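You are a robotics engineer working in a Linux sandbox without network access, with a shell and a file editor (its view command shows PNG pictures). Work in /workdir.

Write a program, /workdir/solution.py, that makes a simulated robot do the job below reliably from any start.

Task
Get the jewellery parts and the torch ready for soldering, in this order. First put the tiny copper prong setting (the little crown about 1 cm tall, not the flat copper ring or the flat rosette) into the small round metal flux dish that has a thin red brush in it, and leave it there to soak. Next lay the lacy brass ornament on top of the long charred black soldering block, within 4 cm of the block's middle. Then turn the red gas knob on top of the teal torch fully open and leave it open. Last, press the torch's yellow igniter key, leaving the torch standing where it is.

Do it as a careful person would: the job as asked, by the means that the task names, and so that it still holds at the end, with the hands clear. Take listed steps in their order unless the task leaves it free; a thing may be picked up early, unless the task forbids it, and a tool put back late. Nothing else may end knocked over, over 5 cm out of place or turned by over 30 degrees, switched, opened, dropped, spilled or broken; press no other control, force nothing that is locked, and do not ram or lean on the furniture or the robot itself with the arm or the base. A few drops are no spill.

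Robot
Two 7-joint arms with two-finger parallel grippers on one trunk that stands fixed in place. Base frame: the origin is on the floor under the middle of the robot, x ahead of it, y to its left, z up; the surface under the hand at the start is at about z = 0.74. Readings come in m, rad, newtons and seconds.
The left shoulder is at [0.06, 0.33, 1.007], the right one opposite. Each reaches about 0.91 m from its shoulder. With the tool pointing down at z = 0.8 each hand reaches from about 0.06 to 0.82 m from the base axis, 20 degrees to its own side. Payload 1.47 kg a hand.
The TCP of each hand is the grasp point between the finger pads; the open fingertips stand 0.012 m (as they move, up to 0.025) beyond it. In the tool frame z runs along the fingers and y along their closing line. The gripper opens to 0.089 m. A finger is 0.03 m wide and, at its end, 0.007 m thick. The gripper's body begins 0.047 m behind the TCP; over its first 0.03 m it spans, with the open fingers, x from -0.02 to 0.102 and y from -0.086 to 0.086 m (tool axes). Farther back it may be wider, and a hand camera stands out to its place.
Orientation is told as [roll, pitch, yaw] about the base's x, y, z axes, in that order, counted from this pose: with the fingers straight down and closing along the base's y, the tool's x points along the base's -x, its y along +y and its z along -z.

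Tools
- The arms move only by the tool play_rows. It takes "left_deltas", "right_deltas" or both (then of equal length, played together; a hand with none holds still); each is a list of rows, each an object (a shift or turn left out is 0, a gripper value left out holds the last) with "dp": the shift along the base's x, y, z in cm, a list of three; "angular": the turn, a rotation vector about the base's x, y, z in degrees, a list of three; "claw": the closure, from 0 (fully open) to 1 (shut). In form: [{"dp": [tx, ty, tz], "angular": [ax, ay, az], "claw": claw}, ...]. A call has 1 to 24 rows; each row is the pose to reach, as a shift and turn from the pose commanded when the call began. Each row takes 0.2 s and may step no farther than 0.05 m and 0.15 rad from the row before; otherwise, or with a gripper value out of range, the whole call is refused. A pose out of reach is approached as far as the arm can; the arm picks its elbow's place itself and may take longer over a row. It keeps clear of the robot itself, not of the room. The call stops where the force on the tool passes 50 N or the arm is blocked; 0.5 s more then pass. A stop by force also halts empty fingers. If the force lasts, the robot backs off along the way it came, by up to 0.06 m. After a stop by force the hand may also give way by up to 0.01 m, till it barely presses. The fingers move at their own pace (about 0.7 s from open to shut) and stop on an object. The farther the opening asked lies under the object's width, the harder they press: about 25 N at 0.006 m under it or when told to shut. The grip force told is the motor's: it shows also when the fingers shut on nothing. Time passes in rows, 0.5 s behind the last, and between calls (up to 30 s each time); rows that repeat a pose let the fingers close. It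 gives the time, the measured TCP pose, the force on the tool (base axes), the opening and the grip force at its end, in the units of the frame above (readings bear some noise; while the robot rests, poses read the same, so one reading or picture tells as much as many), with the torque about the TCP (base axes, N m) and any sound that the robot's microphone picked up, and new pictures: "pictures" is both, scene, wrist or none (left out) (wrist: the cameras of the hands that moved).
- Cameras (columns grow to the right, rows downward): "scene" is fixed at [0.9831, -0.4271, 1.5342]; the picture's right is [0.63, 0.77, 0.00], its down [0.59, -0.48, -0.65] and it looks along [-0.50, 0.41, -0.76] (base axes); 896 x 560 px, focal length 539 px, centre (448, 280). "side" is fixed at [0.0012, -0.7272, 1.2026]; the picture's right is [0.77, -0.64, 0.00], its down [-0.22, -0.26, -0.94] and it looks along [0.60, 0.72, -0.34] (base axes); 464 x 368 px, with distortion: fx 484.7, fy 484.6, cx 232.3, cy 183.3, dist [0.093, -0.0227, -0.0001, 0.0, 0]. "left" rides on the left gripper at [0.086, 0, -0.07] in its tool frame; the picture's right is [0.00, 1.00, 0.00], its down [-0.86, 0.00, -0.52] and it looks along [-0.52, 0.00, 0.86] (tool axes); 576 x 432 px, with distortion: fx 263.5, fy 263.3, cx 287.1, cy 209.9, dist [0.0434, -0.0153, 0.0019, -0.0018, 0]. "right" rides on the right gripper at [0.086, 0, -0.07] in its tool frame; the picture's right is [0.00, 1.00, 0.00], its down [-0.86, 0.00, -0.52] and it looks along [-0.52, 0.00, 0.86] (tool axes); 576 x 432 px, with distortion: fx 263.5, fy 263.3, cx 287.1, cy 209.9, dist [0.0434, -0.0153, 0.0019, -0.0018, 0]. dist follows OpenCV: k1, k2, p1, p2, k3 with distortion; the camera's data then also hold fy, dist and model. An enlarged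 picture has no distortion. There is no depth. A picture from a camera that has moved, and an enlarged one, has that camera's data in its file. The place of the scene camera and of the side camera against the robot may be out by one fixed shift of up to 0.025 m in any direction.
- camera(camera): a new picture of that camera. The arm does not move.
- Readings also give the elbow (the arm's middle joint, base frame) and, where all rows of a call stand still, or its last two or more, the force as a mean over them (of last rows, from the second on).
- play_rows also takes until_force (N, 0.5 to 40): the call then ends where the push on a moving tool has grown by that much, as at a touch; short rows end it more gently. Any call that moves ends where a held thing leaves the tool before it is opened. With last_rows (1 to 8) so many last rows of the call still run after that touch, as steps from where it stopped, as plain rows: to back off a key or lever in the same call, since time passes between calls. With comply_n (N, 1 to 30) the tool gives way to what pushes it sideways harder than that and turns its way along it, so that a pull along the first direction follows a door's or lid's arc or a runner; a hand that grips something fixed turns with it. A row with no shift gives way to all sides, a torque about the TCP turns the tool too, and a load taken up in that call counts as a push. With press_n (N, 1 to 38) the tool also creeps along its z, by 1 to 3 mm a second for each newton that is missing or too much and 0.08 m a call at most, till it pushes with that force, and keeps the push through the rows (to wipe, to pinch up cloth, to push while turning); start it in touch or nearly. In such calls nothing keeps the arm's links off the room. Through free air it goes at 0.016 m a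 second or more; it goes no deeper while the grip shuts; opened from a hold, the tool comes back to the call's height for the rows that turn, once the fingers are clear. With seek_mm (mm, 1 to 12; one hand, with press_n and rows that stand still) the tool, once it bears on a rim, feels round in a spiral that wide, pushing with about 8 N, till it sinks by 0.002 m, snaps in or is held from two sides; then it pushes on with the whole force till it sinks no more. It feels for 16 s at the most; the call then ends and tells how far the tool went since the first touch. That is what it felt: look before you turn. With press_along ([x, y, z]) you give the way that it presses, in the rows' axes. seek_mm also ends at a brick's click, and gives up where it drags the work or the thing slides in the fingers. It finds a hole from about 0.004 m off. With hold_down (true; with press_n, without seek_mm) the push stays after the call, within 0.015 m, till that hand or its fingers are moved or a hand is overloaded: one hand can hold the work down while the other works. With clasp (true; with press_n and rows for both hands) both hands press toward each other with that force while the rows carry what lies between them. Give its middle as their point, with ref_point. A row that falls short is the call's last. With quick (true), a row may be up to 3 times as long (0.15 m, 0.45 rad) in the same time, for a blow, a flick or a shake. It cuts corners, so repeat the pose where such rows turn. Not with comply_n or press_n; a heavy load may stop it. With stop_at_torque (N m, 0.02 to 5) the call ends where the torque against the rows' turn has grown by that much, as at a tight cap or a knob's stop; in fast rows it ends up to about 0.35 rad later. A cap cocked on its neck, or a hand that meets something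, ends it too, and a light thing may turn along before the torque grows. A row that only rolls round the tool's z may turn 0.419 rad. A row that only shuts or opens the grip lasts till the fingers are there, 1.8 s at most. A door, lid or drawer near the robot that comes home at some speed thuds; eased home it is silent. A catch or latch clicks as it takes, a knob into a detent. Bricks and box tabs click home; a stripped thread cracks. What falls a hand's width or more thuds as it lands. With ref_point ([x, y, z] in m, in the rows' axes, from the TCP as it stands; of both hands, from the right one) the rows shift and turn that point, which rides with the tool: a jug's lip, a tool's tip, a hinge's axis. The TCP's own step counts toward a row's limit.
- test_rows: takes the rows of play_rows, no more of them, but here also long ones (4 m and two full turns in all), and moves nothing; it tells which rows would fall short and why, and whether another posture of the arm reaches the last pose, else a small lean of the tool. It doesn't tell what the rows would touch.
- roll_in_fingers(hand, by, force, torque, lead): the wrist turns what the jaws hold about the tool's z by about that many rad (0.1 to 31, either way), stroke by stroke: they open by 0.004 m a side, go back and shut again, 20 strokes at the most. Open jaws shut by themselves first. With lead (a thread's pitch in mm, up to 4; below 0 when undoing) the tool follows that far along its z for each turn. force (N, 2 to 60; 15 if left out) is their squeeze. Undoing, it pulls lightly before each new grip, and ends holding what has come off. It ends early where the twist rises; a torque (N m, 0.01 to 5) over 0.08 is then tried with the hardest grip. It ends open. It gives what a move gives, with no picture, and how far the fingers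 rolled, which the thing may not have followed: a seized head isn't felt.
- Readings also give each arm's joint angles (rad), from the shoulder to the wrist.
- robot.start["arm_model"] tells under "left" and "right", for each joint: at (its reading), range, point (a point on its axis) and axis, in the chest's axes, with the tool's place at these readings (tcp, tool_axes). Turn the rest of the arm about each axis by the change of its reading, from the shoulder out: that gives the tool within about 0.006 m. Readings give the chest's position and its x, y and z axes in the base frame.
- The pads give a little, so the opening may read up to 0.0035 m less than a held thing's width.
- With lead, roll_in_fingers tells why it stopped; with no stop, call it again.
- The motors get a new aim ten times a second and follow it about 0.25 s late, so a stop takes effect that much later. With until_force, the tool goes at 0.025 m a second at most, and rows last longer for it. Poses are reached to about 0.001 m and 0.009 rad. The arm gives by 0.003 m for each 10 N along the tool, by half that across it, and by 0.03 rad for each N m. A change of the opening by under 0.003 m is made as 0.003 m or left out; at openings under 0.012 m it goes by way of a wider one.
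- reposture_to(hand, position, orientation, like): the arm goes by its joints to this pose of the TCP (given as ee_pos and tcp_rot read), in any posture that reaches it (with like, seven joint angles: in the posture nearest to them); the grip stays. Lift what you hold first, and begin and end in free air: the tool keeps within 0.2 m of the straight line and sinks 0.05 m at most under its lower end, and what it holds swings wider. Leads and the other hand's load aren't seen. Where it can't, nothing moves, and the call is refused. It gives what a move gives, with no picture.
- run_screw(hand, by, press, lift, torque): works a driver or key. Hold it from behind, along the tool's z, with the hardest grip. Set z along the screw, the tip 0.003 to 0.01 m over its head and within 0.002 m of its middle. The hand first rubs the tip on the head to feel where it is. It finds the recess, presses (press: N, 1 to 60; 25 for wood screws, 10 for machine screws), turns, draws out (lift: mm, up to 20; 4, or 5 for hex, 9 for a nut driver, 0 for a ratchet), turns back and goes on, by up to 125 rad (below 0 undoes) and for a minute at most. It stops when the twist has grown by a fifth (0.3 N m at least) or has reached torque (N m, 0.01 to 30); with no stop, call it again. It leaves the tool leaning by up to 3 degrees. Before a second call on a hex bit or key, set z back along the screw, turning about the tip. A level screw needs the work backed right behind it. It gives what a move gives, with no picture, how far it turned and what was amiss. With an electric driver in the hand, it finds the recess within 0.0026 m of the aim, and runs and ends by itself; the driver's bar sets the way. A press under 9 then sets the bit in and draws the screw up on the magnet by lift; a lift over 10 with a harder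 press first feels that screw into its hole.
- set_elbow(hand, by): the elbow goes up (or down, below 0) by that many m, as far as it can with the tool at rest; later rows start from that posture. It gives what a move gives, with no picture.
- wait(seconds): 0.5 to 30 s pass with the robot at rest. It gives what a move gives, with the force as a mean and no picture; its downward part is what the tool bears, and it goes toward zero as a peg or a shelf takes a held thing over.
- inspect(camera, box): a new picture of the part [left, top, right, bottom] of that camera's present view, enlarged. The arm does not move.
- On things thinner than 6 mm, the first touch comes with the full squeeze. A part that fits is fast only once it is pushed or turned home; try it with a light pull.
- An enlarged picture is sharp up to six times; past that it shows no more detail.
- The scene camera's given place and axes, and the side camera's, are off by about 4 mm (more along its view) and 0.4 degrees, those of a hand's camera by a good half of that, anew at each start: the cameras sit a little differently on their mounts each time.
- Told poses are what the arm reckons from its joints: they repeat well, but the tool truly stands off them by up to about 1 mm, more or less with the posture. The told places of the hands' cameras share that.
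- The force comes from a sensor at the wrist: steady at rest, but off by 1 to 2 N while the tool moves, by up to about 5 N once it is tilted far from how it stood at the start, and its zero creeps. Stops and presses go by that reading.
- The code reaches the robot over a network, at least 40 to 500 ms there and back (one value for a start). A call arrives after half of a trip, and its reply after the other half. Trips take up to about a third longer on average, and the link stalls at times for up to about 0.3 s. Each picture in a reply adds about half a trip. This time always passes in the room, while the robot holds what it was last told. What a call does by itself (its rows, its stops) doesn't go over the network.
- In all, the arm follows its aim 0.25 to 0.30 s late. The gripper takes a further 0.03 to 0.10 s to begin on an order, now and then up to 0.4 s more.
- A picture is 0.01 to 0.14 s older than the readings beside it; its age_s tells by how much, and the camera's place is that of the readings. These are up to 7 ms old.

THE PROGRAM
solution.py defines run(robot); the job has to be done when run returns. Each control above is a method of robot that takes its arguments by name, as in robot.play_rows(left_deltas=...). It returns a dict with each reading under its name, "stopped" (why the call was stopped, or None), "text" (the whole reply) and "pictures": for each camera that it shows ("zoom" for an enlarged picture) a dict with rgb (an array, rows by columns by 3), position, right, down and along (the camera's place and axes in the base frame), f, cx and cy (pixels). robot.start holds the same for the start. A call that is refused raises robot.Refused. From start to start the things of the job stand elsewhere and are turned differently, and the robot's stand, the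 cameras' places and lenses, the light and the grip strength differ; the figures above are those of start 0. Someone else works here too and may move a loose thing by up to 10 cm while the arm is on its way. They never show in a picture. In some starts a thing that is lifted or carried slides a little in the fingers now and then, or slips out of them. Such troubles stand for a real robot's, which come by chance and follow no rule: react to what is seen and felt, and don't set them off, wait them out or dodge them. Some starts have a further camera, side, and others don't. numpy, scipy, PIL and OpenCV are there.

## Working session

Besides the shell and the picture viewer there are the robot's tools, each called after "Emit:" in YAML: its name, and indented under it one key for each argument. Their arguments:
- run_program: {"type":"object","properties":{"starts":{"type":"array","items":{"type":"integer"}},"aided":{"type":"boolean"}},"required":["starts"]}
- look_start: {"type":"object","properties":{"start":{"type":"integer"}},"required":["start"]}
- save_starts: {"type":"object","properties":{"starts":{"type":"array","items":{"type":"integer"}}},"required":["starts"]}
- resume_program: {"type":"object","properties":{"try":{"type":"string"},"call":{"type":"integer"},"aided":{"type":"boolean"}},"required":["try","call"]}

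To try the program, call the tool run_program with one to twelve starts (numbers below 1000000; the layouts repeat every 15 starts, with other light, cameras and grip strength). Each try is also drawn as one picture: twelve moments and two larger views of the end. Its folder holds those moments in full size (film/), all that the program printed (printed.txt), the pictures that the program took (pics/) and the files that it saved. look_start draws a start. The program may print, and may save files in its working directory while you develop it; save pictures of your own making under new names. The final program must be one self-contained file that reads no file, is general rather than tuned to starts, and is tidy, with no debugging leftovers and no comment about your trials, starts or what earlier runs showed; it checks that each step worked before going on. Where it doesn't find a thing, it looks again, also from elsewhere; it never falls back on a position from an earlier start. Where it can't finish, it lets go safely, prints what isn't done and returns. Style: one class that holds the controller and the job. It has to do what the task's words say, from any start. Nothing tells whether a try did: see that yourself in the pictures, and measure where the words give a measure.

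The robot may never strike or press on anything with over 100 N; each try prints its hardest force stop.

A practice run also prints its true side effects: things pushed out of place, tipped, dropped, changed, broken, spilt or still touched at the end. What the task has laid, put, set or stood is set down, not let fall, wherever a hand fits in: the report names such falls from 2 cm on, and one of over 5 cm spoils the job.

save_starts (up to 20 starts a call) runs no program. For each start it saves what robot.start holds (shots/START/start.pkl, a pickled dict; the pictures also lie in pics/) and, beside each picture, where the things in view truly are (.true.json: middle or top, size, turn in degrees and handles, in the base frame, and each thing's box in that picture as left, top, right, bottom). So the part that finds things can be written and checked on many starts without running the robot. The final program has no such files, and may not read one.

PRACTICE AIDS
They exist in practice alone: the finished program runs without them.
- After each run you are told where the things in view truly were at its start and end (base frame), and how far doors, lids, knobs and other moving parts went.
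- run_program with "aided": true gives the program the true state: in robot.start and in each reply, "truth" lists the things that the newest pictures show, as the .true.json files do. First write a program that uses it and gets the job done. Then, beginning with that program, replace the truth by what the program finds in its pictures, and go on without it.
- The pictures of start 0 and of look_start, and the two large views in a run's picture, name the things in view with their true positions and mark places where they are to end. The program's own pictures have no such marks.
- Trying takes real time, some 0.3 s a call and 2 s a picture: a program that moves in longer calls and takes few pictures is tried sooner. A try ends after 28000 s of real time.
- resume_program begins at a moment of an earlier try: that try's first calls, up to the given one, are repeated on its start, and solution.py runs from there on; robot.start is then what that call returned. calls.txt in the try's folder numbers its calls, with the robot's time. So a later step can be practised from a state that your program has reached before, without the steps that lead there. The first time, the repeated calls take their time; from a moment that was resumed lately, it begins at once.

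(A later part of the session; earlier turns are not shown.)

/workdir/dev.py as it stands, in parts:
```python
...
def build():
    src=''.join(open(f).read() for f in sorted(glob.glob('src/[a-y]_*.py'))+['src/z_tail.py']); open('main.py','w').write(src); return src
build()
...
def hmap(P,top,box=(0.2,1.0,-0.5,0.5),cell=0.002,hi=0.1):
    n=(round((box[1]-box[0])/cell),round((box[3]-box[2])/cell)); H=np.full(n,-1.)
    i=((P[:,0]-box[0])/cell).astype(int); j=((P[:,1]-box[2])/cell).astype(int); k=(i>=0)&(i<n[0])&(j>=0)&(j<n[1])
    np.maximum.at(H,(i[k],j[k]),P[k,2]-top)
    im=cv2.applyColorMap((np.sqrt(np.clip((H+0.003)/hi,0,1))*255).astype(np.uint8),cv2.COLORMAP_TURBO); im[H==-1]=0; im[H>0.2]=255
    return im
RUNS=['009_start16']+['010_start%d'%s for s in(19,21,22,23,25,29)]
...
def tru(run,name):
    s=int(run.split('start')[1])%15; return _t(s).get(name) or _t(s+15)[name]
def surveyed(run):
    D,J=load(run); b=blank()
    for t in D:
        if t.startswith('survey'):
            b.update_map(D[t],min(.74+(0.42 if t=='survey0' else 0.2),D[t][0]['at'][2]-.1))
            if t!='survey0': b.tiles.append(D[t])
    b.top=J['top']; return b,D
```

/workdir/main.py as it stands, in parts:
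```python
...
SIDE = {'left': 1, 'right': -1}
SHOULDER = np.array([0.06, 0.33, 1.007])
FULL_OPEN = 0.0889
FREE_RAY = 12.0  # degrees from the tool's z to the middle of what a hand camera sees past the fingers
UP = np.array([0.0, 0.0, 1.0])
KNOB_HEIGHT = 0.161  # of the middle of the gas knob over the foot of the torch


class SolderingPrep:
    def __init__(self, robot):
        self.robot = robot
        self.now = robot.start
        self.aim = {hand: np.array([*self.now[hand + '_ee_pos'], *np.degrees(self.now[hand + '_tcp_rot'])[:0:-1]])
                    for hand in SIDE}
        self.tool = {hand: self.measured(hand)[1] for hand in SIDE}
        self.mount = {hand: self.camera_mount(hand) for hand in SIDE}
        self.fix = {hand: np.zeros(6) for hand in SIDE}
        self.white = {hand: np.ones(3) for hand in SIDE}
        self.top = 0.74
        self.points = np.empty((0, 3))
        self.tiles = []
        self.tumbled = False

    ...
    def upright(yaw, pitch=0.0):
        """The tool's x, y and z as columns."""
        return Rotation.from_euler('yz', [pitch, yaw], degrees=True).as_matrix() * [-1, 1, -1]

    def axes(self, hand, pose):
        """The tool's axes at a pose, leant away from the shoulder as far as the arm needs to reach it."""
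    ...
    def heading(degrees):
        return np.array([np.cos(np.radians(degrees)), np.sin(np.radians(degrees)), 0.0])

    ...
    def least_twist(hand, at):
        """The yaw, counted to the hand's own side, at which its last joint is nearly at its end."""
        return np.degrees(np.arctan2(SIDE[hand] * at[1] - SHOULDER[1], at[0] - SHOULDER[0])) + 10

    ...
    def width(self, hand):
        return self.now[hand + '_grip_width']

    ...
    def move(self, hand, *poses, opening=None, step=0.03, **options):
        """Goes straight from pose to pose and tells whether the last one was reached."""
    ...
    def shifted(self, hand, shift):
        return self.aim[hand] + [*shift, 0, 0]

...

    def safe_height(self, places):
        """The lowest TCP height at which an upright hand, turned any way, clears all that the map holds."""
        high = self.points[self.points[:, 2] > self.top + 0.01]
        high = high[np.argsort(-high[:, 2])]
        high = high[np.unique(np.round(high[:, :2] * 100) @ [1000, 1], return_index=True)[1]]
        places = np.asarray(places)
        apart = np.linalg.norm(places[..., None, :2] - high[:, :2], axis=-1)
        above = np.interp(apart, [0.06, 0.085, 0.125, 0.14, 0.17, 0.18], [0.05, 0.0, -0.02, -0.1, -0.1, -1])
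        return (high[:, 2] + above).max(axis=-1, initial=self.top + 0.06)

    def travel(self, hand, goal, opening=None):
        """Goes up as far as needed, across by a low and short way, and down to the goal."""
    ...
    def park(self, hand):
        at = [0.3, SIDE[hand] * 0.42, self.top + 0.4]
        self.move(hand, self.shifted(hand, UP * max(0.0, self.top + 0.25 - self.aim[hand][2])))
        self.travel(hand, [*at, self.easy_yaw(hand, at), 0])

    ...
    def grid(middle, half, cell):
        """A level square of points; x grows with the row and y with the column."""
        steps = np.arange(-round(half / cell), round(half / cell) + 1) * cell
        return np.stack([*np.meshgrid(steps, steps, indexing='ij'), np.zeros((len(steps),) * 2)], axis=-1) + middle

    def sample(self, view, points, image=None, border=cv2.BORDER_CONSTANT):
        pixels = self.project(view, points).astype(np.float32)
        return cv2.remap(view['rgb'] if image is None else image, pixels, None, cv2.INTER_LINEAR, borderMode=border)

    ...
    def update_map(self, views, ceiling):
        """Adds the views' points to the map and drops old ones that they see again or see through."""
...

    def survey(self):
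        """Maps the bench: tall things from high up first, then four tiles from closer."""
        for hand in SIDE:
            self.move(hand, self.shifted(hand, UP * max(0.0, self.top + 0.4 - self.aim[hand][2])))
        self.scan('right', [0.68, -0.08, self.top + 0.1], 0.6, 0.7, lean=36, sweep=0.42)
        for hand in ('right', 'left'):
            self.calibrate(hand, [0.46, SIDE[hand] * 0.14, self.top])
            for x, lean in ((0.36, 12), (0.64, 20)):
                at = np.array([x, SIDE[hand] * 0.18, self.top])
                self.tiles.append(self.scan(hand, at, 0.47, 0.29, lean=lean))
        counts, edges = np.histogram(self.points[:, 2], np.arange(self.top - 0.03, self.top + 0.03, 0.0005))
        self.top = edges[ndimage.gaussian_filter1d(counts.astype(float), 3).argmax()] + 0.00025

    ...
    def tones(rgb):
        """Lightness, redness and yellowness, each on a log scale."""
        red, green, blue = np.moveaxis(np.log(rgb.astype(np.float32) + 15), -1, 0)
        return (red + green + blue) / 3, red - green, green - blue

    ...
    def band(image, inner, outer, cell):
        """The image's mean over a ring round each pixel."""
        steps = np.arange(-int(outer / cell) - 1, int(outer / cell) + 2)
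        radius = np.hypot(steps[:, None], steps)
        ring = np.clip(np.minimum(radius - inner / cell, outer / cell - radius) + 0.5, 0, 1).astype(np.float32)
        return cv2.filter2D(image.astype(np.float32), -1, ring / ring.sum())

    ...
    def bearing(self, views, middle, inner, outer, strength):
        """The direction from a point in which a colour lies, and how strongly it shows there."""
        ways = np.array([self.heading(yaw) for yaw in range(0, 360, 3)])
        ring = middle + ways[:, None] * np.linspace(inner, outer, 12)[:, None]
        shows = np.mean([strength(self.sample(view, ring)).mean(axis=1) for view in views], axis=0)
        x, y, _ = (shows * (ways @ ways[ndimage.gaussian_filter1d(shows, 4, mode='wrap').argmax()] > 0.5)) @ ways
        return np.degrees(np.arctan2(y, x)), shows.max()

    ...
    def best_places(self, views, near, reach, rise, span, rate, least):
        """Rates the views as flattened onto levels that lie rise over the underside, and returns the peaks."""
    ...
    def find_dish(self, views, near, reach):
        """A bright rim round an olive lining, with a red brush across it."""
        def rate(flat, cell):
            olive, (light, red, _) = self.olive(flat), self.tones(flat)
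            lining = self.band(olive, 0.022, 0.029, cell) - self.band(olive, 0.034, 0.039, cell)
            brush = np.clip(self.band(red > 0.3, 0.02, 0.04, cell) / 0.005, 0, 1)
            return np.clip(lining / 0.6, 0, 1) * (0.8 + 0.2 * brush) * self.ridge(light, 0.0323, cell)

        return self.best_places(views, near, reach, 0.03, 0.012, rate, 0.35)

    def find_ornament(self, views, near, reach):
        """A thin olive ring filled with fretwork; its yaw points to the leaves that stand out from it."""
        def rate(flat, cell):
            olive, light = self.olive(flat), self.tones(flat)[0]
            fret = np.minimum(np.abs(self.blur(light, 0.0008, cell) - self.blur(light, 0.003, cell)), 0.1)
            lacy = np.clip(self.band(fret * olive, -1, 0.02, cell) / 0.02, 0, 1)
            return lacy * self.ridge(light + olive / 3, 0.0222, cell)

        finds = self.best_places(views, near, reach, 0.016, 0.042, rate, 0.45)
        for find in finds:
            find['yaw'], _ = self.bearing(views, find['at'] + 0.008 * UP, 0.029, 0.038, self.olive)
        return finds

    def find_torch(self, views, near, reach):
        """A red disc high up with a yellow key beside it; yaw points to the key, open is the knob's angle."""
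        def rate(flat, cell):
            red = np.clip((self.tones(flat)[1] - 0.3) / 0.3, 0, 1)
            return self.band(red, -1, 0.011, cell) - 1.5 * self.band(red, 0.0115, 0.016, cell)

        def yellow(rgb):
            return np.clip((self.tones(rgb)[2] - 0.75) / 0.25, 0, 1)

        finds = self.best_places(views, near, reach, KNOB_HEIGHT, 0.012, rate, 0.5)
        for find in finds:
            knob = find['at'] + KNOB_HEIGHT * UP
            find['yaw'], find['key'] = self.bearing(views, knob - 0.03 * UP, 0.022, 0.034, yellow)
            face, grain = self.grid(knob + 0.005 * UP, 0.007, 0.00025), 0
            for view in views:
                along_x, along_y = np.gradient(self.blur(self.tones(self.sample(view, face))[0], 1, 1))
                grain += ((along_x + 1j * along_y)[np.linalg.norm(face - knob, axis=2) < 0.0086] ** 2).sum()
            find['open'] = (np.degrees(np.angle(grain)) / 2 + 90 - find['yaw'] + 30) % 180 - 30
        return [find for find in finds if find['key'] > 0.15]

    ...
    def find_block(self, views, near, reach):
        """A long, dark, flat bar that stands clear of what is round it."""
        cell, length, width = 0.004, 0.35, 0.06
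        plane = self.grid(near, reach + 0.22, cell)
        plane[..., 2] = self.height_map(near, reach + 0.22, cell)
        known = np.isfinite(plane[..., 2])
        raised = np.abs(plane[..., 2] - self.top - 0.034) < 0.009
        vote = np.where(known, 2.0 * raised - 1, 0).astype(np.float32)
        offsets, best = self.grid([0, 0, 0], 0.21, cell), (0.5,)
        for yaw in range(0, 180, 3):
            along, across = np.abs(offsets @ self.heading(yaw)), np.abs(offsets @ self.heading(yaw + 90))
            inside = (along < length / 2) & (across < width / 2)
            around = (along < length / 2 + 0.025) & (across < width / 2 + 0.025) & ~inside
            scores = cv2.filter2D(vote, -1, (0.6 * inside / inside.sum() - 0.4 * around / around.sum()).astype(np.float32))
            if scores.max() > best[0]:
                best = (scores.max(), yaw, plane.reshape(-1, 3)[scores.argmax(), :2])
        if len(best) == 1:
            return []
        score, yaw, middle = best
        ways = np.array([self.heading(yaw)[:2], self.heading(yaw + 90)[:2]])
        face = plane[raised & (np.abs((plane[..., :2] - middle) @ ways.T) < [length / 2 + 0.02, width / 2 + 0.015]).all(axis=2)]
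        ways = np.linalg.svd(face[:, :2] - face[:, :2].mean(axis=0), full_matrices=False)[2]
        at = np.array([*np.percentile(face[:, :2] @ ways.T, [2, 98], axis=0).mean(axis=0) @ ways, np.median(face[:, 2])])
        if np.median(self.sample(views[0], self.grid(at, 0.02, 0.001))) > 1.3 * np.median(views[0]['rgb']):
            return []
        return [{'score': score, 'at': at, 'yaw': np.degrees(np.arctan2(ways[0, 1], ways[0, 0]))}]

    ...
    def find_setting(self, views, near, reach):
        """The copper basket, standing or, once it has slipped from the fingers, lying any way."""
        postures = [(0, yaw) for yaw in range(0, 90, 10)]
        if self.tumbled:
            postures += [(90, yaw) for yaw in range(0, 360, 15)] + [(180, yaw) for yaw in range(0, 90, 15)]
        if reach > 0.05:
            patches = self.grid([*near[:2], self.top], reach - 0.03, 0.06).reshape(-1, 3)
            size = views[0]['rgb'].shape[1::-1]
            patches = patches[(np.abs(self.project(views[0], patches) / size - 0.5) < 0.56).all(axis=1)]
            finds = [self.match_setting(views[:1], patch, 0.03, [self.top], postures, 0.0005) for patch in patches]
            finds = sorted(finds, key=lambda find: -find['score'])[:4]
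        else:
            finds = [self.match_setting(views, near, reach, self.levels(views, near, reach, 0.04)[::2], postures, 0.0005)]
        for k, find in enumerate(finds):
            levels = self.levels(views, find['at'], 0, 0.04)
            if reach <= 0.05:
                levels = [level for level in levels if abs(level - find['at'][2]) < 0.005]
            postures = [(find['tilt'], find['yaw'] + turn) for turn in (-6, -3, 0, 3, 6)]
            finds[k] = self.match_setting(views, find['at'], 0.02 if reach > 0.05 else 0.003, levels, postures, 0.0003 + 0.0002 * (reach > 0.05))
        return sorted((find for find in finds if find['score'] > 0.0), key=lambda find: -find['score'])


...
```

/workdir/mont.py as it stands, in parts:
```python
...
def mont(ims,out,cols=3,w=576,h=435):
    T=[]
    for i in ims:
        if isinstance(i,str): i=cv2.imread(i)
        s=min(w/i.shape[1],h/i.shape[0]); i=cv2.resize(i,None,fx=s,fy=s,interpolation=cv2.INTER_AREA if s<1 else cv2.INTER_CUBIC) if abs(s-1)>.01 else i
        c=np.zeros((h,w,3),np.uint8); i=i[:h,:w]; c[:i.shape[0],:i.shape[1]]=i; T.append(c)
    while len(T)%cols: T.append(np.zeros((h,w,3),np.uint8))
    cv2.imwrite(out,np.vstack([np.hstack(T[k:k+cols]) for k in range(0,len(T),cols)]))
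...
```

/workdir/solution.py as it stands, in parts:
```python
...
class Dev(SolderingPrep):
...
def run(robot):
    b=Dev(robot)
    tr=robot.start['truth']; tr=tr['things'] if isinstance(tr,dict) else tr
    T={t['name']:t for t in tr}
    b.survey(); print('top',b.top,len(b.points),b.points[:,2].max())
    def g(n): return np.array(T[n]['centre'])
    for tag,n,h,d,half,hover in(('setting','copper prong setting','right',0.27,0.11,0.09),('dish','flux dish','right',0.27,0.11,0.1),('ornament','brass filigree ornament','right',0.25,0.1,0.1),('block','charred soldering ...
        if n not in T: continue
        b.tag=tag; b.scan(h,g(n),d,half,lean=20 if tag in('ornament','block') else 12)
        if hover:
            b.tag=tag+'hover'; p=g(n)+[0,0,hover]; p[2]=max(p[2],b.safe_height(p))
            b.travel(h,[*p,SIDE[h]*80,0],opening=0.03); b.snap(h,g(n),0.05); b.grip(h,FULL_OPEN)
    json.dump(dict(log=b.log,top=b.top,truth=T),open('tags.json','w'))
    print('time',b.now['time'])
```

View /workdir/v/a.png

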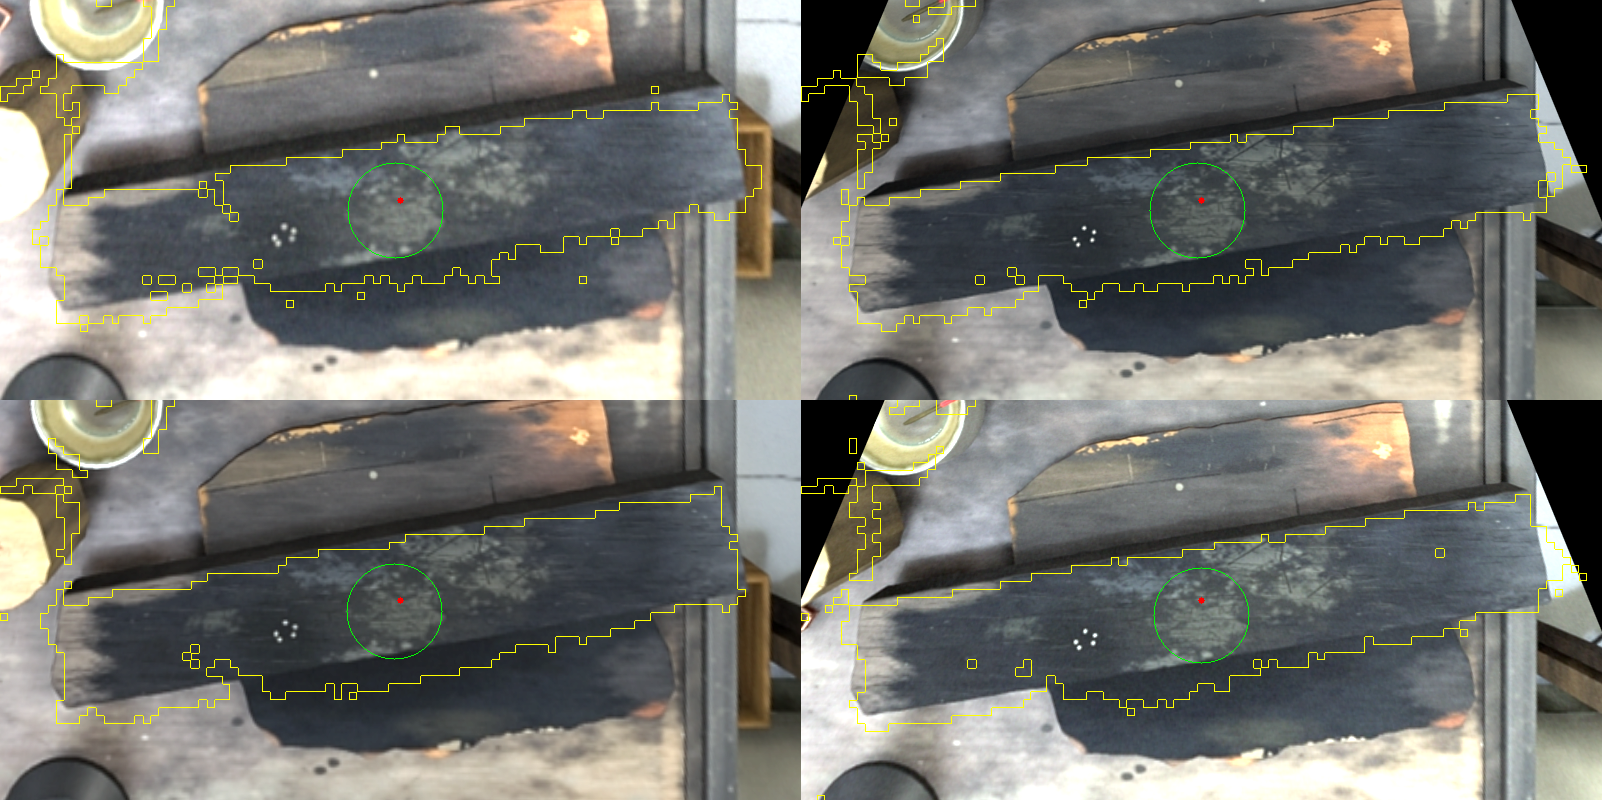

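```bash
cd /workdir && python3 - <<'E'
s=open('src/d_find.py').read()
s=s.replace("""        at = np.array([*np.percentile(face[:, :2] @ ways.T, [2, 98], axis=0).mean(axis=0) @ ways, np.median(face[:, 2])])
""","""        ways[1] *= np.sign(ways[1] @ (middle - views[0]['at'][:2]))
        ends, near_edge = np.percentile(face[:, :2] @ ways[0], [2, 98]), np.percentile(face[:, :2] @ ways[1], 2)
        at = np.array([*[ends.mean(), near_edge + width / 2] @ ways, np.median(face[:, 2])])
""")
s=s.replace("cell, length, width = 0.004, 0.35, 0.06","cell, length, width = 0.004, 0.35, 0.058")
s=s.replace("        if np.median(self.sample(views[0], self.grid(at, 0.02, 0.001))) > 1.3 * np.median(views[0]['rgb']):\n            return []\n",
"        dark = np.percentile(self.sample(views[0], face[None]), 30) < np.median(views[0]['rgb'])\n        if not dark or np.abs(at - near)[:2].max() > reach:\n            return []\n")
s=s.replace("return self.band(red, -1, 0.011, cell) - 1.5 * self.band(red, 0.0115, 0.016, cell)","return self.band(red, -1, 0.011, cell) - self.band(red, 0.0115, 0.019, cell)")
s=s.replace("KNOB_HEIGHT, 0.012, rate, 0.5)","KNOB_HEIGHT, 0.012, rate, 0.45)")
s=s.replace("knob - 0.03 * UP","knob - 0.032 * UP").replace("knob + 0.005 * UP, 0.007","knob + 0.003 * UP, 0.007").replace("np.linalg.norm(face - knob, axis=2) < 0.0086","np.linalg.norm(face - knob, axis=2) < 0.0076")
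s=s.replace("if find['score'] > 0.0)","if find['score'] > 0.5)")
s=s.replace("""        return self.best_places(views, near, reach, 0.03, 0.012, rate, 0.35)
""","""        finds = self.best_places(views, near, reach, 0.03, 0.012, rate, 0.4)
        for find in finds:
            find['yaw'], _ = self.bearing(views, find['at'] + 0.03 * UP, 0.024, 0.036, lambda rgb: self.tones(rgb)[1] > 0.3)
        return finds
""").replace("with a red brush across it.","with a red brush across it; yaw points to the brush.")
open('src/d_find.py','w').write(s)
s=open('src/a_head.py').read()
s=s.replace("KNOB_HEIGHT = 0.161","KNOB_HEIGHT = 0.163")
s=s.replace("""        self.tiles = []
""","""        self.places = {}
        self.held = None
""")
s=s.replace("\n\n\nclass Sold","""
KNOB_TRAVEL = 120.0  # degrees, anticlockwise from above
DISH_FLOOR = 0.015
TILES = ((0.36, 12), (0.64, 20))  # how far ahead a survey tile lies, and how far its view leans

# For a close look at each thing: the height aimed at, the camera's distance and half the width taken in.
CLOSE_LOOK = {'setting': (0.0, 0.27, 0.11), 'dish': (0.015, 0.27, 0.11), 'ornament': (0.01, 0.25, 0.1),
              'block': (0.0, 0.36, 0.23), 'torch': (KNOB_HEIGHT, 0.2, 0.08)}
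# For each thing carried: its width, the openings to come down and to hold with, the fingertips' height over its
# underside, the radius of the part gripped, and the step in degrees between the ways it can be gripped.
GRIPS = {'setting': {'width': 0.011, 'open': 0.022, 'hold': 0.003, 'tips': 0.0025, 'radius': 0.011, 'step': 90},
         'ornament': {'width': 0.049, 'open': 0.059, 'hold': 0.032, 'tips': 0.005, 'radius': 0.028, 'step': 7.5}}


class Sold""")
open('src/a_head.py','w').write(s)
s=open('src/c_see.py').read()
s=s[:s.index("    def survey(self)")]
open('src/c_see.py','w').write(s)
s=open('src/b_motion.py').read()
s=s.replace('''    def safe_height(self, places):
        """The lowest TCP height at which an upright hand, turned any way, clears all that the map holds."""
        high = self.points[self.points[:, 2] > self.top + 0.01]
        high = high[np.argsort(-high[:, 2])]
        high = high[np.unique(np.round(high[:, :2] * 100) @ [1000, 1], return_index=True)[1]]
        places = np.asarray(places)
''','''    def peaks(self, cell, lowest):
        """The map's highest point in each cell, where it lies over a height."""
        high = self.points[self.points[:, 2] > lowest]
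        high = high[np.argsort(-high[:, 2])]
        return high[np.unique(np.round(high[:, :2] / cell) @ [10000, 1], return_index=True)[1]]

    def safe_height(self, places):
        """The lowest TCP height at which an upright hand, turned any way, clears all that the map holds."""
        high, places = self.peaks(0.01, self.top + 0.01), np.asarray(places)
''')
open('src/b_motion.py','w').write(s)
E
cat > src/e_search.py <<'E'
    # ---------------------------------------------------------------- searching

    def find(self, name, views, near, reach):
        return getattr(self, 'find_' + name)(views, np.asarray(near, float), reach)

    def hand_for(self, *places):
        """The hand that holds something, else the one that reaches the places best."""
        if self.held:
            return self.held['hand']
        return min(SIDE, key=lambda hand: max(np.hypot(*(at - SHOULDER * [1, SIDE[hand], 1])[:2]) for at in places))

    def survey(self):
        """Maps the bench, tall things first, and notes where each thing of the job seems to be."""
        for hand in SIDE:
            self.move(hand, self.shifted(hand, UP * max(0.0, self.top + 0.4 - self.aim[hand][2])), opening=FULL_OPEN)
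        at = np.array([0.68, -0.08, self.top + 0.1])
        overview, tiles = (self.scan('right', at, 0.6, 0.7, lean=36, sweep=0.42), at), []
        for hand in ('left', 'right'):
            self.calibrate(hand, [0.46, SIDE[hand] * 0.14, self.top])
            for ahead, lean in TILES:
                at = np.array([ahead, SIDE[hand] * 0.18, self.top])
                tiles.append((self.scan(hand, at, 0.47, 0.29, lean=lean), at + [0.06, 0, 0]))
        counts, edges = np.histogram(self.points[:, 2], np.arange(self.top - 0.03, self.top + 0.03, 0.0005))
        self.top = edges[ndimage.gaussian_filter1d(counts.astype(float), 3).argmax()] + 0.00025
        for name in CLOSE_LOOK:
            finds = [find for views, at in tiles + [overview] * (name == 'torch') for find in self.find(name, views, at, 0.3)]
            if finds:
                self.places[name] = max(finds, key=lambda find: find['score'])['at']

    def guesses(self, name):
        """Places worth a close look: the last known one, then finds round it, then finds all over the bench."""
        known, looks = self.places.get(name), []
        if known is not None:
            yield known, 0
            middle = known + CLOSE_LOOK[name][0] * UP
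            looks = [(middle, 0.38, 0.25, twist, FREE_RAY) for twist in (0, 100)]
        for twist, aside in ((0, 0.18), (80, 0.12), (160, 0.26)):
            tiles = [(np.array([ahead, side * aside, self.top]), 0.47, 0.29, twist, FREE_RAY if twist else lean)
                     for ahead, lean in TILES for side in SIDE.values()]
            looks += sorted(tiles, key=lambda tile: 0 if known is None else np.linalg.norm(tile[0] - known))
        for at, distance, half, twist, lean in looks:
            views = self.scan(self.hand_for(at), at, distance, half, twist, lean)
            for find in self.find(name, views, at, half + 0.02)[:2]:
                yield find['at'], min(twist, 80)

    def locate(self, name, partner=None):
        """Measures a thing from close by, with the hand that suits it and the place that it has to do with."""
        height, distance, half = CLOSE_LOOK[name]
        for guess, twist in self.guesses(name):
            hand = self.hand_for(guess, self.places.get(partner, guess))
            lean = np.interp(np.hypot(*(guess - SHOULDER * [1, SIDE[hand], 1])[:2]), [0.6, 0.7], [FREE_RAY, 20])
            views = self.scan(hand, guess + height * UP, distance, half, twist, FREE_RAY if twist else lean)
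            finds = self.find(name, views, guess, 0.04)
            if finds:
                self.places[name] = finds[0]['at']
                return dict(finds[0], name=name, hand=hand)
        raise RuntimeError(f'the {name} was not found')

    def still_there(self, hand, thing):
        """Takes a last look before the hand comes down."""
        view = self.snap(hand, thing['at'] + CLOSE_LOOK[thing['name']][0] * UP, 0.07)
        finds = self.find(thing['name'], [view], thing['at'], 0.015)
        return bool(finds) and np.linalg.norm(finds[0]['at'] - thing['at']) < 0.005

E
cat > src/f_job.py <<'E'
    # ---------------------------------------------------------------- handling

    def yaws(self, hand, at, yaw, step):
        """The yaws, whole steps from this one, that the wrist takes with ease."""
        least = self.least_twist(hand, at)
        return SIDE[hand] * (least + np.arange((SIDE[hand] * yaw - least) % step, 200, step))

    def crowding(self, hand, pose, narrowest, widest, obstacles):
        """How badly the hand, its fingers moving between two openings, would crowd the obstacles at a pose."""
        x, y, z = ((obstacles - pose[:3]) @ self.axes(hand, pose)).T
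        inner, outer, tip = narrowest / 2, widest / 2, self.tip(narrowest)
        # Boxes in the tool's frame, open to the back: x from, x to, |y| from, |y| to, z of the front, room wanted.
        boxes = [(-0.015, 0.015, inner, outer + 0.0075, tip, 0.004), (-0.009, 0.009, inner, outer + 0.014, tip - 0.006, 0.004),
                 (-0.015, 0.015, inner, outer + 0.034, tip - 0.042, 0.008), (-0.01, 0.01, -1, outer + 0.05, tip - 0.06, 0.008),
                 (-0.038, 0.038, -1, 0.052, -0.047, 0.01), (-0.055, 0.105, -1, 0.02, -0.062, 0.015),
                 (-0.06, 0.06, -1, 0.06, -0.14, 0.03)]
        lack = np.zeros(len(obstacles))
        for back, front, near, far, end, room in boxes:
            gap = np.max([back - x, x - front, near - np.abs(y), np.abs(y) - far, z - end], axis=0)
            lack = np.maximum(lack, room - gap)
        return ((1000 * lack) ** 2).sum()

    def obstacles(self, at, lowest, spared=0.0):
        """The map round a point, from a height up, without what stands within a radius of it."""
        peaks = self.peaks(0.002, lowest)
        apart = np.linalg.norm(peaks[:, :2] - at[:2], axis=1)
        return peaks[(apart >= spared) & (apart < np.where(peaks[:, 2] > lowest + 0.03, 0.25, 0.07))]

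    def pose_at(self, hand, tips, yaw, opening):
        """The pose that has the middle of the fingertips at a point, raised so that neither is lower than that."""
        tool = self.axes(hand, np.array([*tips + 0.02 * UP, yaw, 0]))
        return np.array([*tips - self.tip(opening) * tool[:, 2] + abs(tool[2, 1]) * opening / 2 * UP, yaw, 0])

    def hover(self, hand, pose, opening=None):
        return self.travel(hand, [*pose[:2], max(pose[2] + 0.075, self.safe_height(pose)), *pose[3:]], opening)

    def lower(self, hand, pose, beyond):
        """Comes down by feel to a pose and at most this far past it; returns how far over the pose it ended."""
        for _ in range(2):
            if self.aim[hand][2] > pose[2] + 0.016:
                self.move(hand, pose + [0, 0, 0.014, 0, 0], step=0.005, until_force=4)
            self.move(hand, pose - [0, 0, beyond, 0, 0], step=0.002, until_force=3)
            if self.aim[hand][2] < pose[2] + 0.005 or (self.held and not self.holding()):
                break
        return self.aim[hand][2] - pose[2]

    def rise(self, hand, by=0.04):
        self.move(hand, self.shifted(hand, by * UP), step=0.015)

    def holding(self):
        """Tells whether the thing is still in the fingers; a lost one will be looked for under the hand."""
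        if self.held and self.width(self.held['hand']) < GRIPS[self.held['name']]['hold'] + 0.003:
            self.places[self.held['name']] = np.array([*self.aim[self.held['hand']][:2], self.top])
            self.tumbled, self.held = True, None
        return bool(self.held)

    def plan_grasp(self, thing, failed):
        """The roomiest way to take a thing, away from the yaws that have failed."""
        hand, at, grip = thing['hand'], thing['at'], GRIPS[thing['name']]
        obstacles, options = self.obstacles(at, at[2] + 0.004, grip['radius']), []
        for yaw, offset in itertools.product(self.yaws(hand, at, thing['yaw'], grip['step']), np.arange(-0.009, 0.01, 0.003)):
            pose = self.pose_at(hand, at + offset * self.heading(yaw) + grip['tips'] * UP, yaw, grip['width'])
            cost = (self.crowding(hand, pose, grip['width'], grip['open'], obstacles) + 0.5 * (1000 * offset) ** 2
                    + 0.1 * abs(SIDE[hand] * yaw - 60) + 3000 * abs(self.axes(hand, pose)[2, 1])
                    + 1000 * sum(abs((yaw - bad + 90) % 180 - 90) < 20 for bad in failed))
            options.append((cost, pose))
        return min(options, key=lambda option: option[0])[1]

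    def pick(self, thing, failed):
        hand, grip = thing['hand'], GRIPS[thing['name']]
        pose = self.plan_grasp(thing, failed)
        if not (self.hover(hand, pose, grip['open']) and self.still_there(hand, thing)):
            return False
        # The setting is so low that the fingertips feel for the bench beside it.
        if self.lower(hand, pose, 0.008 if thing['name'] == 'setting' else 0.0) < 0.005:
            if self.now['stopped']:
                self.rise(hand, grip['tips'])
            if -0.005 < self.grip(hand, grip['hold']) - grip['width'] < 0.006:
                offset = (thing['at'] - self.aim[hand][:3]) @ self.tool[hand]
                self.held = {'name': thing['name'], 'hand': hand, 'from': self.aim[hand].copy(),
                             'offset': offset, 'turn': thing['yaw'] - pose[3]}
                self.rise(hand)
                return self.holding()
            self.grip(hand, grip['open'])
        failed.append(pose[3])
        self.rise(hand, 0.06)
        return False

    def plan_release(self, place):
        """The pose at which the held thing stands where it belongs."""
        hand, grip, options = self.held['hand'], GRIPS[self.held['name']], []
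        if place['name'] == 'dish':
            floor = place['at'] + DISH_FLOOR * UP
            obstacles = self.obstacles(floor, floor[2] + 0.006)
            spots = [(floor - away * self.heading(place['yaw'] + turn), yaw, 8000 * (0.009 - away) + 0.1 * abs(turn))
                     for away in (0.003, 0.006, 0.009) for turn in (-45, 0, 45)
                     for yaw in self.yaws(hand, floor, place['yaw'], 15)]
        else:
            obstacles = self.obstacles(place['at'], place['at'][2] + 0.012)
            spots = [(place['at'] - 0.006 * self.heading(yaw + self.held['turn']), yaw,
                      1000 * abs(np.sin(np.radians(yaw + self.held['turn'] - place['yaw']))))
                     for yaw in self.yaws(hand, place['at'], place['yaw'] - self.held['turn'], 15)]
        for at, yaw, cost in spots:
            pose = np.array([*at - self.axes(hand, np.array([*at + 0.025 * UP, yaw, 0])) @ self.held['offset'], yaw, 0])
            cost += self.crowding(hand, pose, grip['width'], grip['open'] - 0.004, obstacles) + 0.1 * abs(yaw - self.aim[hand][3])
            options.append((cost, pose))
        return min(options, key=lambda option: option[0])[1]

    def release(self):
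        hand, grip = self.held['hand'], GRIPS[self.held['name']]
        self.rise(hand, 0.0015)
        self.held = None
        self.grip(hand, self.width(hand) + 0.008)
        self.rise(hand, 0.05)

    def put(self, place):
        """Sets the held thing down by feel; tells whether it went where it belongs."""
        name, hand = self.held['name'], self.held['hand']
        for _ in range(4):
            pose = self.plan_release(place)
            arrived = self.hover(hand, pose)
            if not self.holding():
                return False
            if arrived and (place['name'] == 'block' or self.still_there(hand, place)):
                over = self.lower(hand, pose, 0.008)
                if not self.holding():
                    return False
                if self.now['stopped'] and over < 0.011:
                    self.places[name] = self.aim[hand][:3] + self.tool[hand] @ self.held['offset']
                    self.release()
                    return True
                self.rise(hand, 0.06)
            place = self.locate(place['name'])
            if not self.holding():
                return False
        raise RuntimeError(f'the {name} could not be set down on the {place["name"]}')

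    def transfer(self, name, goal, within, heights):
        """Takes a thing to its goal until a fresh look shows it near the goal's middle and at the right height."""
        failed, set_down = [], False
        for _ in range(9):
            place = self.locate(goal, name)
            thing = self.locate(name, goal)
            *aside, over = thing['at'] - place['at']
            if set_down and np.hypot(*aside) < within and heights[0] < over < heights[1]:
                return
            set_down = self.pick(thing, failed) and self.put(place)
        raise RuntimeError(f'the {name} did not get to the {goal}')

    # ---------------------------------------------------------------- the job

    def soak_setting(self):
        self.transfer('setting', 'dish', 0.026, (0.005, 0.03))

    def lay_ornament(self):
        self.transfer('ornament', 'block', 0.026, (-0.009, 0.009))

    def open_gas(self):
        """Turns the knob a little past its travel, until its ridge shows it at the stop."""
        for _ in range(5):
            torch = self.locate('torch')
            if torch['open'] > KNOB_TRAVEL - 5:
                return torch
            hand, turn = torch['hand'], KNOB_TRAVEL + 8 - max(0.0, torch['open'])
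            tips = torch['at'] + (KNOB_HEIGHT - 0.0045) * UP
            obstacles = self.obstacles(tips, tips[2] + 0.02, 0.03)
            options = []
            for yaw in self.yaws(hand, tips, 0, 15) - turn * (hand == 'right'):
                pose = self.pose_at(hand, tips, yaw, 0.022)
                crowding = sum(self.crowding(hand, pose + [0, 0, 0, part, 0], 0.022, 0.04, obstacles)
                               for part in np.linspace(0, turn, 9))
                options.append((crowding + abs(yaw), pose))
            pose = min(options, key=lambda option: option[0])[1]
            if self.hover(hand, pose, 0.04) and self.still_there(hand, torch):
                if self.lower(hand, pose, 0.0) < 0.004 and abs(self.grip(hand, 0.016) - 0.022) < 0.003:
                    self.move(hand, self.aim[hand] + [0, 0, 0, turn, 0])
                self.grip(hand, 0.04)
                self.rise(hand, 0.05)
        raise RuntimeError('the gas knob did not open fully')

    def pinch_key(self, torch):
        """Presses the key with one finger while the other backs the torch's head; tells whether it clicked."""
        hand, inward = torch['hand'], -self.heading(torch['yaw'])
        middle = torch['at'] + (KNOB_HEIGHT - 0.019) * UP - 0.004 * inward
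        obstacles, options = self.obstacles(middle, middle[2] - 0.04, 0.075), []
        for yaw in SIDE[hand] * np.arange((SIDE[hand] * (torch['yaw'] + 90) - 40) % 180 + 40, 300, 180):
            tool = self.upright(yaw, 50)
            pose = np.array([*middle - 0.025 * tool[:, 0] + 0.002 * tool[:, 2], yaw, 50])
            stretch = np.linalg.norm(pose[:3] - 0.25 * tool[:, 2] - SHOULDER * [1, SIDE[hand], 1])
            options.append((self.crowding(hand, pose, 0.048, 0.072, obstacles) + 1000 * stretch, pose))
        pose = min(options, key=lambda option: option[0])[1]
        before = pose - [*0.07 * self.upright(*pose[3:])[:, 2], 0, 0]
        above = np.array([*before[:2], max(before[2] + 0.04, self.safe_height(before)), pose[3], 0])
        clicked = False
        if self.travel(hand, above, 0.072) and self.move(hand, above + [0, 0, 0, 0, 50], before):
            if self.still_there(hand, torch) and self.move(hand, pose, step=0.005, until_force=4):
                self.grip(hand, 0.056)
                self.play(hand, [self.shifted(hand, 0.0025 * inward)] * 5, 0.042)
                clicked = 'click' in self.now['text'] or 0.044 < self.width(hand) < 0.049
                self.play(hand, [pose] * 4, 0.072)
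            self.move(hand, before, step=0.015)
        self.move(hand, [*above[:4], self.aim[hand][4]], above)
        return clicked

    def light_torch(self):
        for _ in range(4):
            if self.pinch_key(self.open_gas()):
                if self.locate('torch')['open'] < KNOB_TRAVEL - 8:
                    continue
                return
        raise RuntimeError('the igniter key did not click')

    def clear_hands(self):
        """Sets back whatever is still held, and takes both hands away from the bench."""
        if self.holding():
            hand = self.held['hand']
            self.hover(hand, self.held['from'])
            self.lower(hand, self.held['from'], 0.04)
            if self.holding():
                self.release()
        for hand in sorted(SIDE, key=lambda hand: self.aim[hand][2]):
            self.park(hand)

    def work(self):
        steps = [('look over the bench', self.survey),
                 ('put the prong setting into the flux dish', self.soak_setting),
                 ('lay the ornament on the soldering block', self.lay_ornament),
                 ('open the gas knob', self.open_gas),
                 ('press the igniter key', self.light_torch)]
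        for done, (_, step) in enumerate(steps):
            try:
                step()
            except (RuntimeError, self.robot.Refused) as trouble:
                print(f'Stopped because {trouble}. Not done:', '; '.join(name for name, _ in steps[done:]))
                break
        self.clear_hands()

E
cat > src/dev_log.py <<'E'

import json,time
class Dev(SolderingPrep):
    tag='survey'; log=[]; n=0
    def say(self,*a): print('%5.0f'%self.now['time'],'c%d'%self.n,*a)
    def snap(self,hand,at,half):
        self.n+=1
        self.log.append([self.tag,hand,self.fix[hand].tolist(),self.white[hand].tolist(),list(map(float,at))]); return super().snap(hand,at,half)
    def scan(self,hand,at,*a,**k):
        self.tag='%s%d'%(self.tag.rstrip('0123456789'),len(self.log)); return super().scan(hand,at,*a,**k)
    def calibrate(self,hand,at):
        self.tag='cal'+hand; super().calibrate(hand,at); self.tag='survey'
    def locate(self,name,partner=None):
        self.tag=name; n=len(self.log); f=super().locate(name,partner)
        self.say('L',name,f['hand'][0],'%.2f'%f['score'],f['at'].round(4),'%.0f'%f['yaw'],*['%s=%.0f'%(k,f[k]) for k in('tilt','open') if f.get(k)],*(['pics %d-%d'%(n,len(self.log))] if len(self.log)-n>4 else [])); return f
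    def still_there(self,hand,thing):
        self.tag='hover%s%d'%(thing['name'],len(self.log)); ok=super().still_there(hand,thing)
        if not ok: self.say('NOT THERE',thing['name'],self.tag)
        return ok
    def lower(self,hand,pose,beyond):
        o=super().lower(hand,pose,beyond); self.say('lower',pose.round(3),'over %.4f'%o,'touch' if self.now['stopped'] else '','F',self.now[hand+'_contact_force'][2]); return o
    def grip(self,hand,opening):
        w=super().grip(hand,opening)
        if abs(w-opening)>0.002: self.say('grip %.3f -> %.4f'%(opening,w))
        return w
    def play(self,hand,poses,*a,**k):
        self.n+=1; ok=super().play(hand,poses,*a,**k)
        heard=[x for x in self.now['text'].split('\n') if x.startswith('heard')]
        if heard: self.say(heard,'w',self.width(hand))
        if not ok and not ('until_force' in k and self.now['stopped']): self.say('SHORT',hand,np.round(poses[-1],3),self.aim[hand].round(3),self.now['stopped'],np.round(self.now[hand+'_joint angles'],2))
        return ok
def run(robot):
    np.set_printoptions(suppress=True)
    b=Dev(robot)
    try: b.work()
    finally: json.dump(dict(log=b.log,top=b.top),open('tags.json','w'))
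E
cat > mk.sh <<'E'
#!/bin/sh
cd /workdir
cat src/a_*.py src/b_*.py src/c_*.py src/d_f*.py src/e_*.py src/f_*.py > /tmp/body.py
cat /tmp/body.py src/z_tail.py > main.py
if [ "$1" = final ]; then cp main.py solution.py; else cat /tmp/body.py src/dev_log.py > solution.py; fi
python3 -c "import solution"
E
chmod +x mk.sh && ./mk.sh && cat > t7.py <<'E'
from dev import *
ims=[]
for r in RUNS:
    b,D=surveyed(r)
    for name,n,off in(('setting','copper prong setting',[0,0]),('ornament','brass filigree ornament',[0,0.008])):
        c=np.array(tru(r,n)['centre']); c[2]=b.top; c[:2]+=off
        b.update_map(D[name],0.9); x=b.find(name,D[name],c,0.04)[0]; x.update(name=name,hand='right')
        t0=time.time(); pose=b.plan_grasp(x,[]); g=main.GRIPS[name]
        def draw(at,pose,ground,op):
            P=b.points; im=hmap(P,ground,(at[0]-.06,at[0]+.06,at[1]-.06,at[1]+.06),0.001,0.06); im=cv2.resize(im,None,fx=2.5,fy=2.5,interpolation=cv2.INTER_NEAREST)
            R=b.upright(pose[3])
            for s in(1,-1):
                for hx,t in((.015,.0075),(.009,.014)):
                    q=np.array([[hx,s*op/2,0],[hx,s*(op/2+t),0],[-hx,s*(op/2+t),0],[-hx,s*op/2,0]])@R.T+pose[:3]
                    cv2.polylines(im,[((q-at)[:,1::-1]*2500+150).astype(np.int32)],True,(255,255,255),1)
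            return im
        print(r,name,pose.round(3),round(b.crowding('right',pose,g['width'],g['open'],b.obstacles(x['at'],x['at'][2]+.004,g['radius']))),round(time.time()-t0,1))
        ims.append(draw(x['at'],pose,x['at'][2],g['open']))
        if name=='setting':
            b.held=dict(name=name,hand='right',offset=(x['at']-pose[:3])@b.upright(pose[3]),turn=0); b.aim={'right':pose}
            c=np.array(tru(r,'flux dish')['centre']); c[2]=b.top; b.update_map(D['dish'],0.9); d=b.find('dish',D['dish'],c,0.04)[0]; d['name']='dish'
            p2=b.plan_release(d); print('    dish',p2.round(3),round(d['yaw']),round(b.crowding('right',p2,.011,.018,b.obstacles(d['at'],d['at'][2]+.021))))
            ims.append(draw(d['at'],p2,d['at'][2],0.018))
mont(ims,'v/a.png',6,300,300)
E
sed -i "s/glob.glob('src\/\[a-y\]_\*.py')/glob.glob('src\/[a-f]_*.py')/" dev.py; timeout 500 python3 t7.py
```

```text
009_start16 setting [ 4.46e-01 -2.20e-02  7.71e-01 -1.07e+02  0.00e+00] 24666 0.0
    dish [  0.295   0.056   0.784 -20.011   0.   ] 100 2239
009_start16 ornament [   0.662   -0.248    0.769 -145.636    0.   ] 3919 0.2
010_start19 setting [ 3.99e-01 -3.00e-03  7.68e-01 -1.23e+02  0.00e+00] 4701 0.0
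    dish [  0.396   0.054   0.781 -50.158   0.   ] 100 3889
010_start19 ornament [   0.763   -0.249    0.767 -154.618    0.   ] 4685 0.2
010_start21 setting [ 4.64e-01 -7.00e-03  7.67e-01 -3.30e+01  0.00e+00] 6303 0.0
    dish [  0.346   0.056   0.78  -20.901   0.   ] 99 2392
010_start21 ornament [   0.711   -0.249    0.765 -139.406    0.   ] 5297 0.1
010_start22 setting [  0.304  -0.088   0.769 -47.      0.   ] 232 0.0
    dish [  0.331   0.06    0.782 -34.814   0.   ] 100 2874
010_start22 ornament [   0.71    -0.246    0.766 -146.441    0.   ] 4171 0.2
010_start23 setting [ 5.71e-01 -4.30e-02  7.66e-01 -8.60e+01  0.00e+00] 31492 0.0
    dish [  0.393   0.056   0.779 -50.965   0.   ] 99 4238
010_start23 ornament [   0.76    -0.248    0.764 -146.976    0.   ] 4901 0.2
010_start25 setting [ 3.13e-01  4.20e-02  7.69e-01 -1.17e+02  0.00e+00] 112 0.0
    dish [  0.341   0.108   0.782 -35.756   0.   ] 99 2449
010_start25 ornament [   0.713   -0.195    0.767 -146.974    0.   ] 3414 0.2
010_start29 setting [  0.362  -0.258   0.768 -73.      0.   ] 11 0.0
    dish [ 3.8900e-01  6.0000e-03  7.8100e-01 -3.5932e+01  0.0000e+00] 99 2034
010_start29 ornament [   0.759   -0.299    0.764 -146.74     0.   ] 4978 0.2
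```

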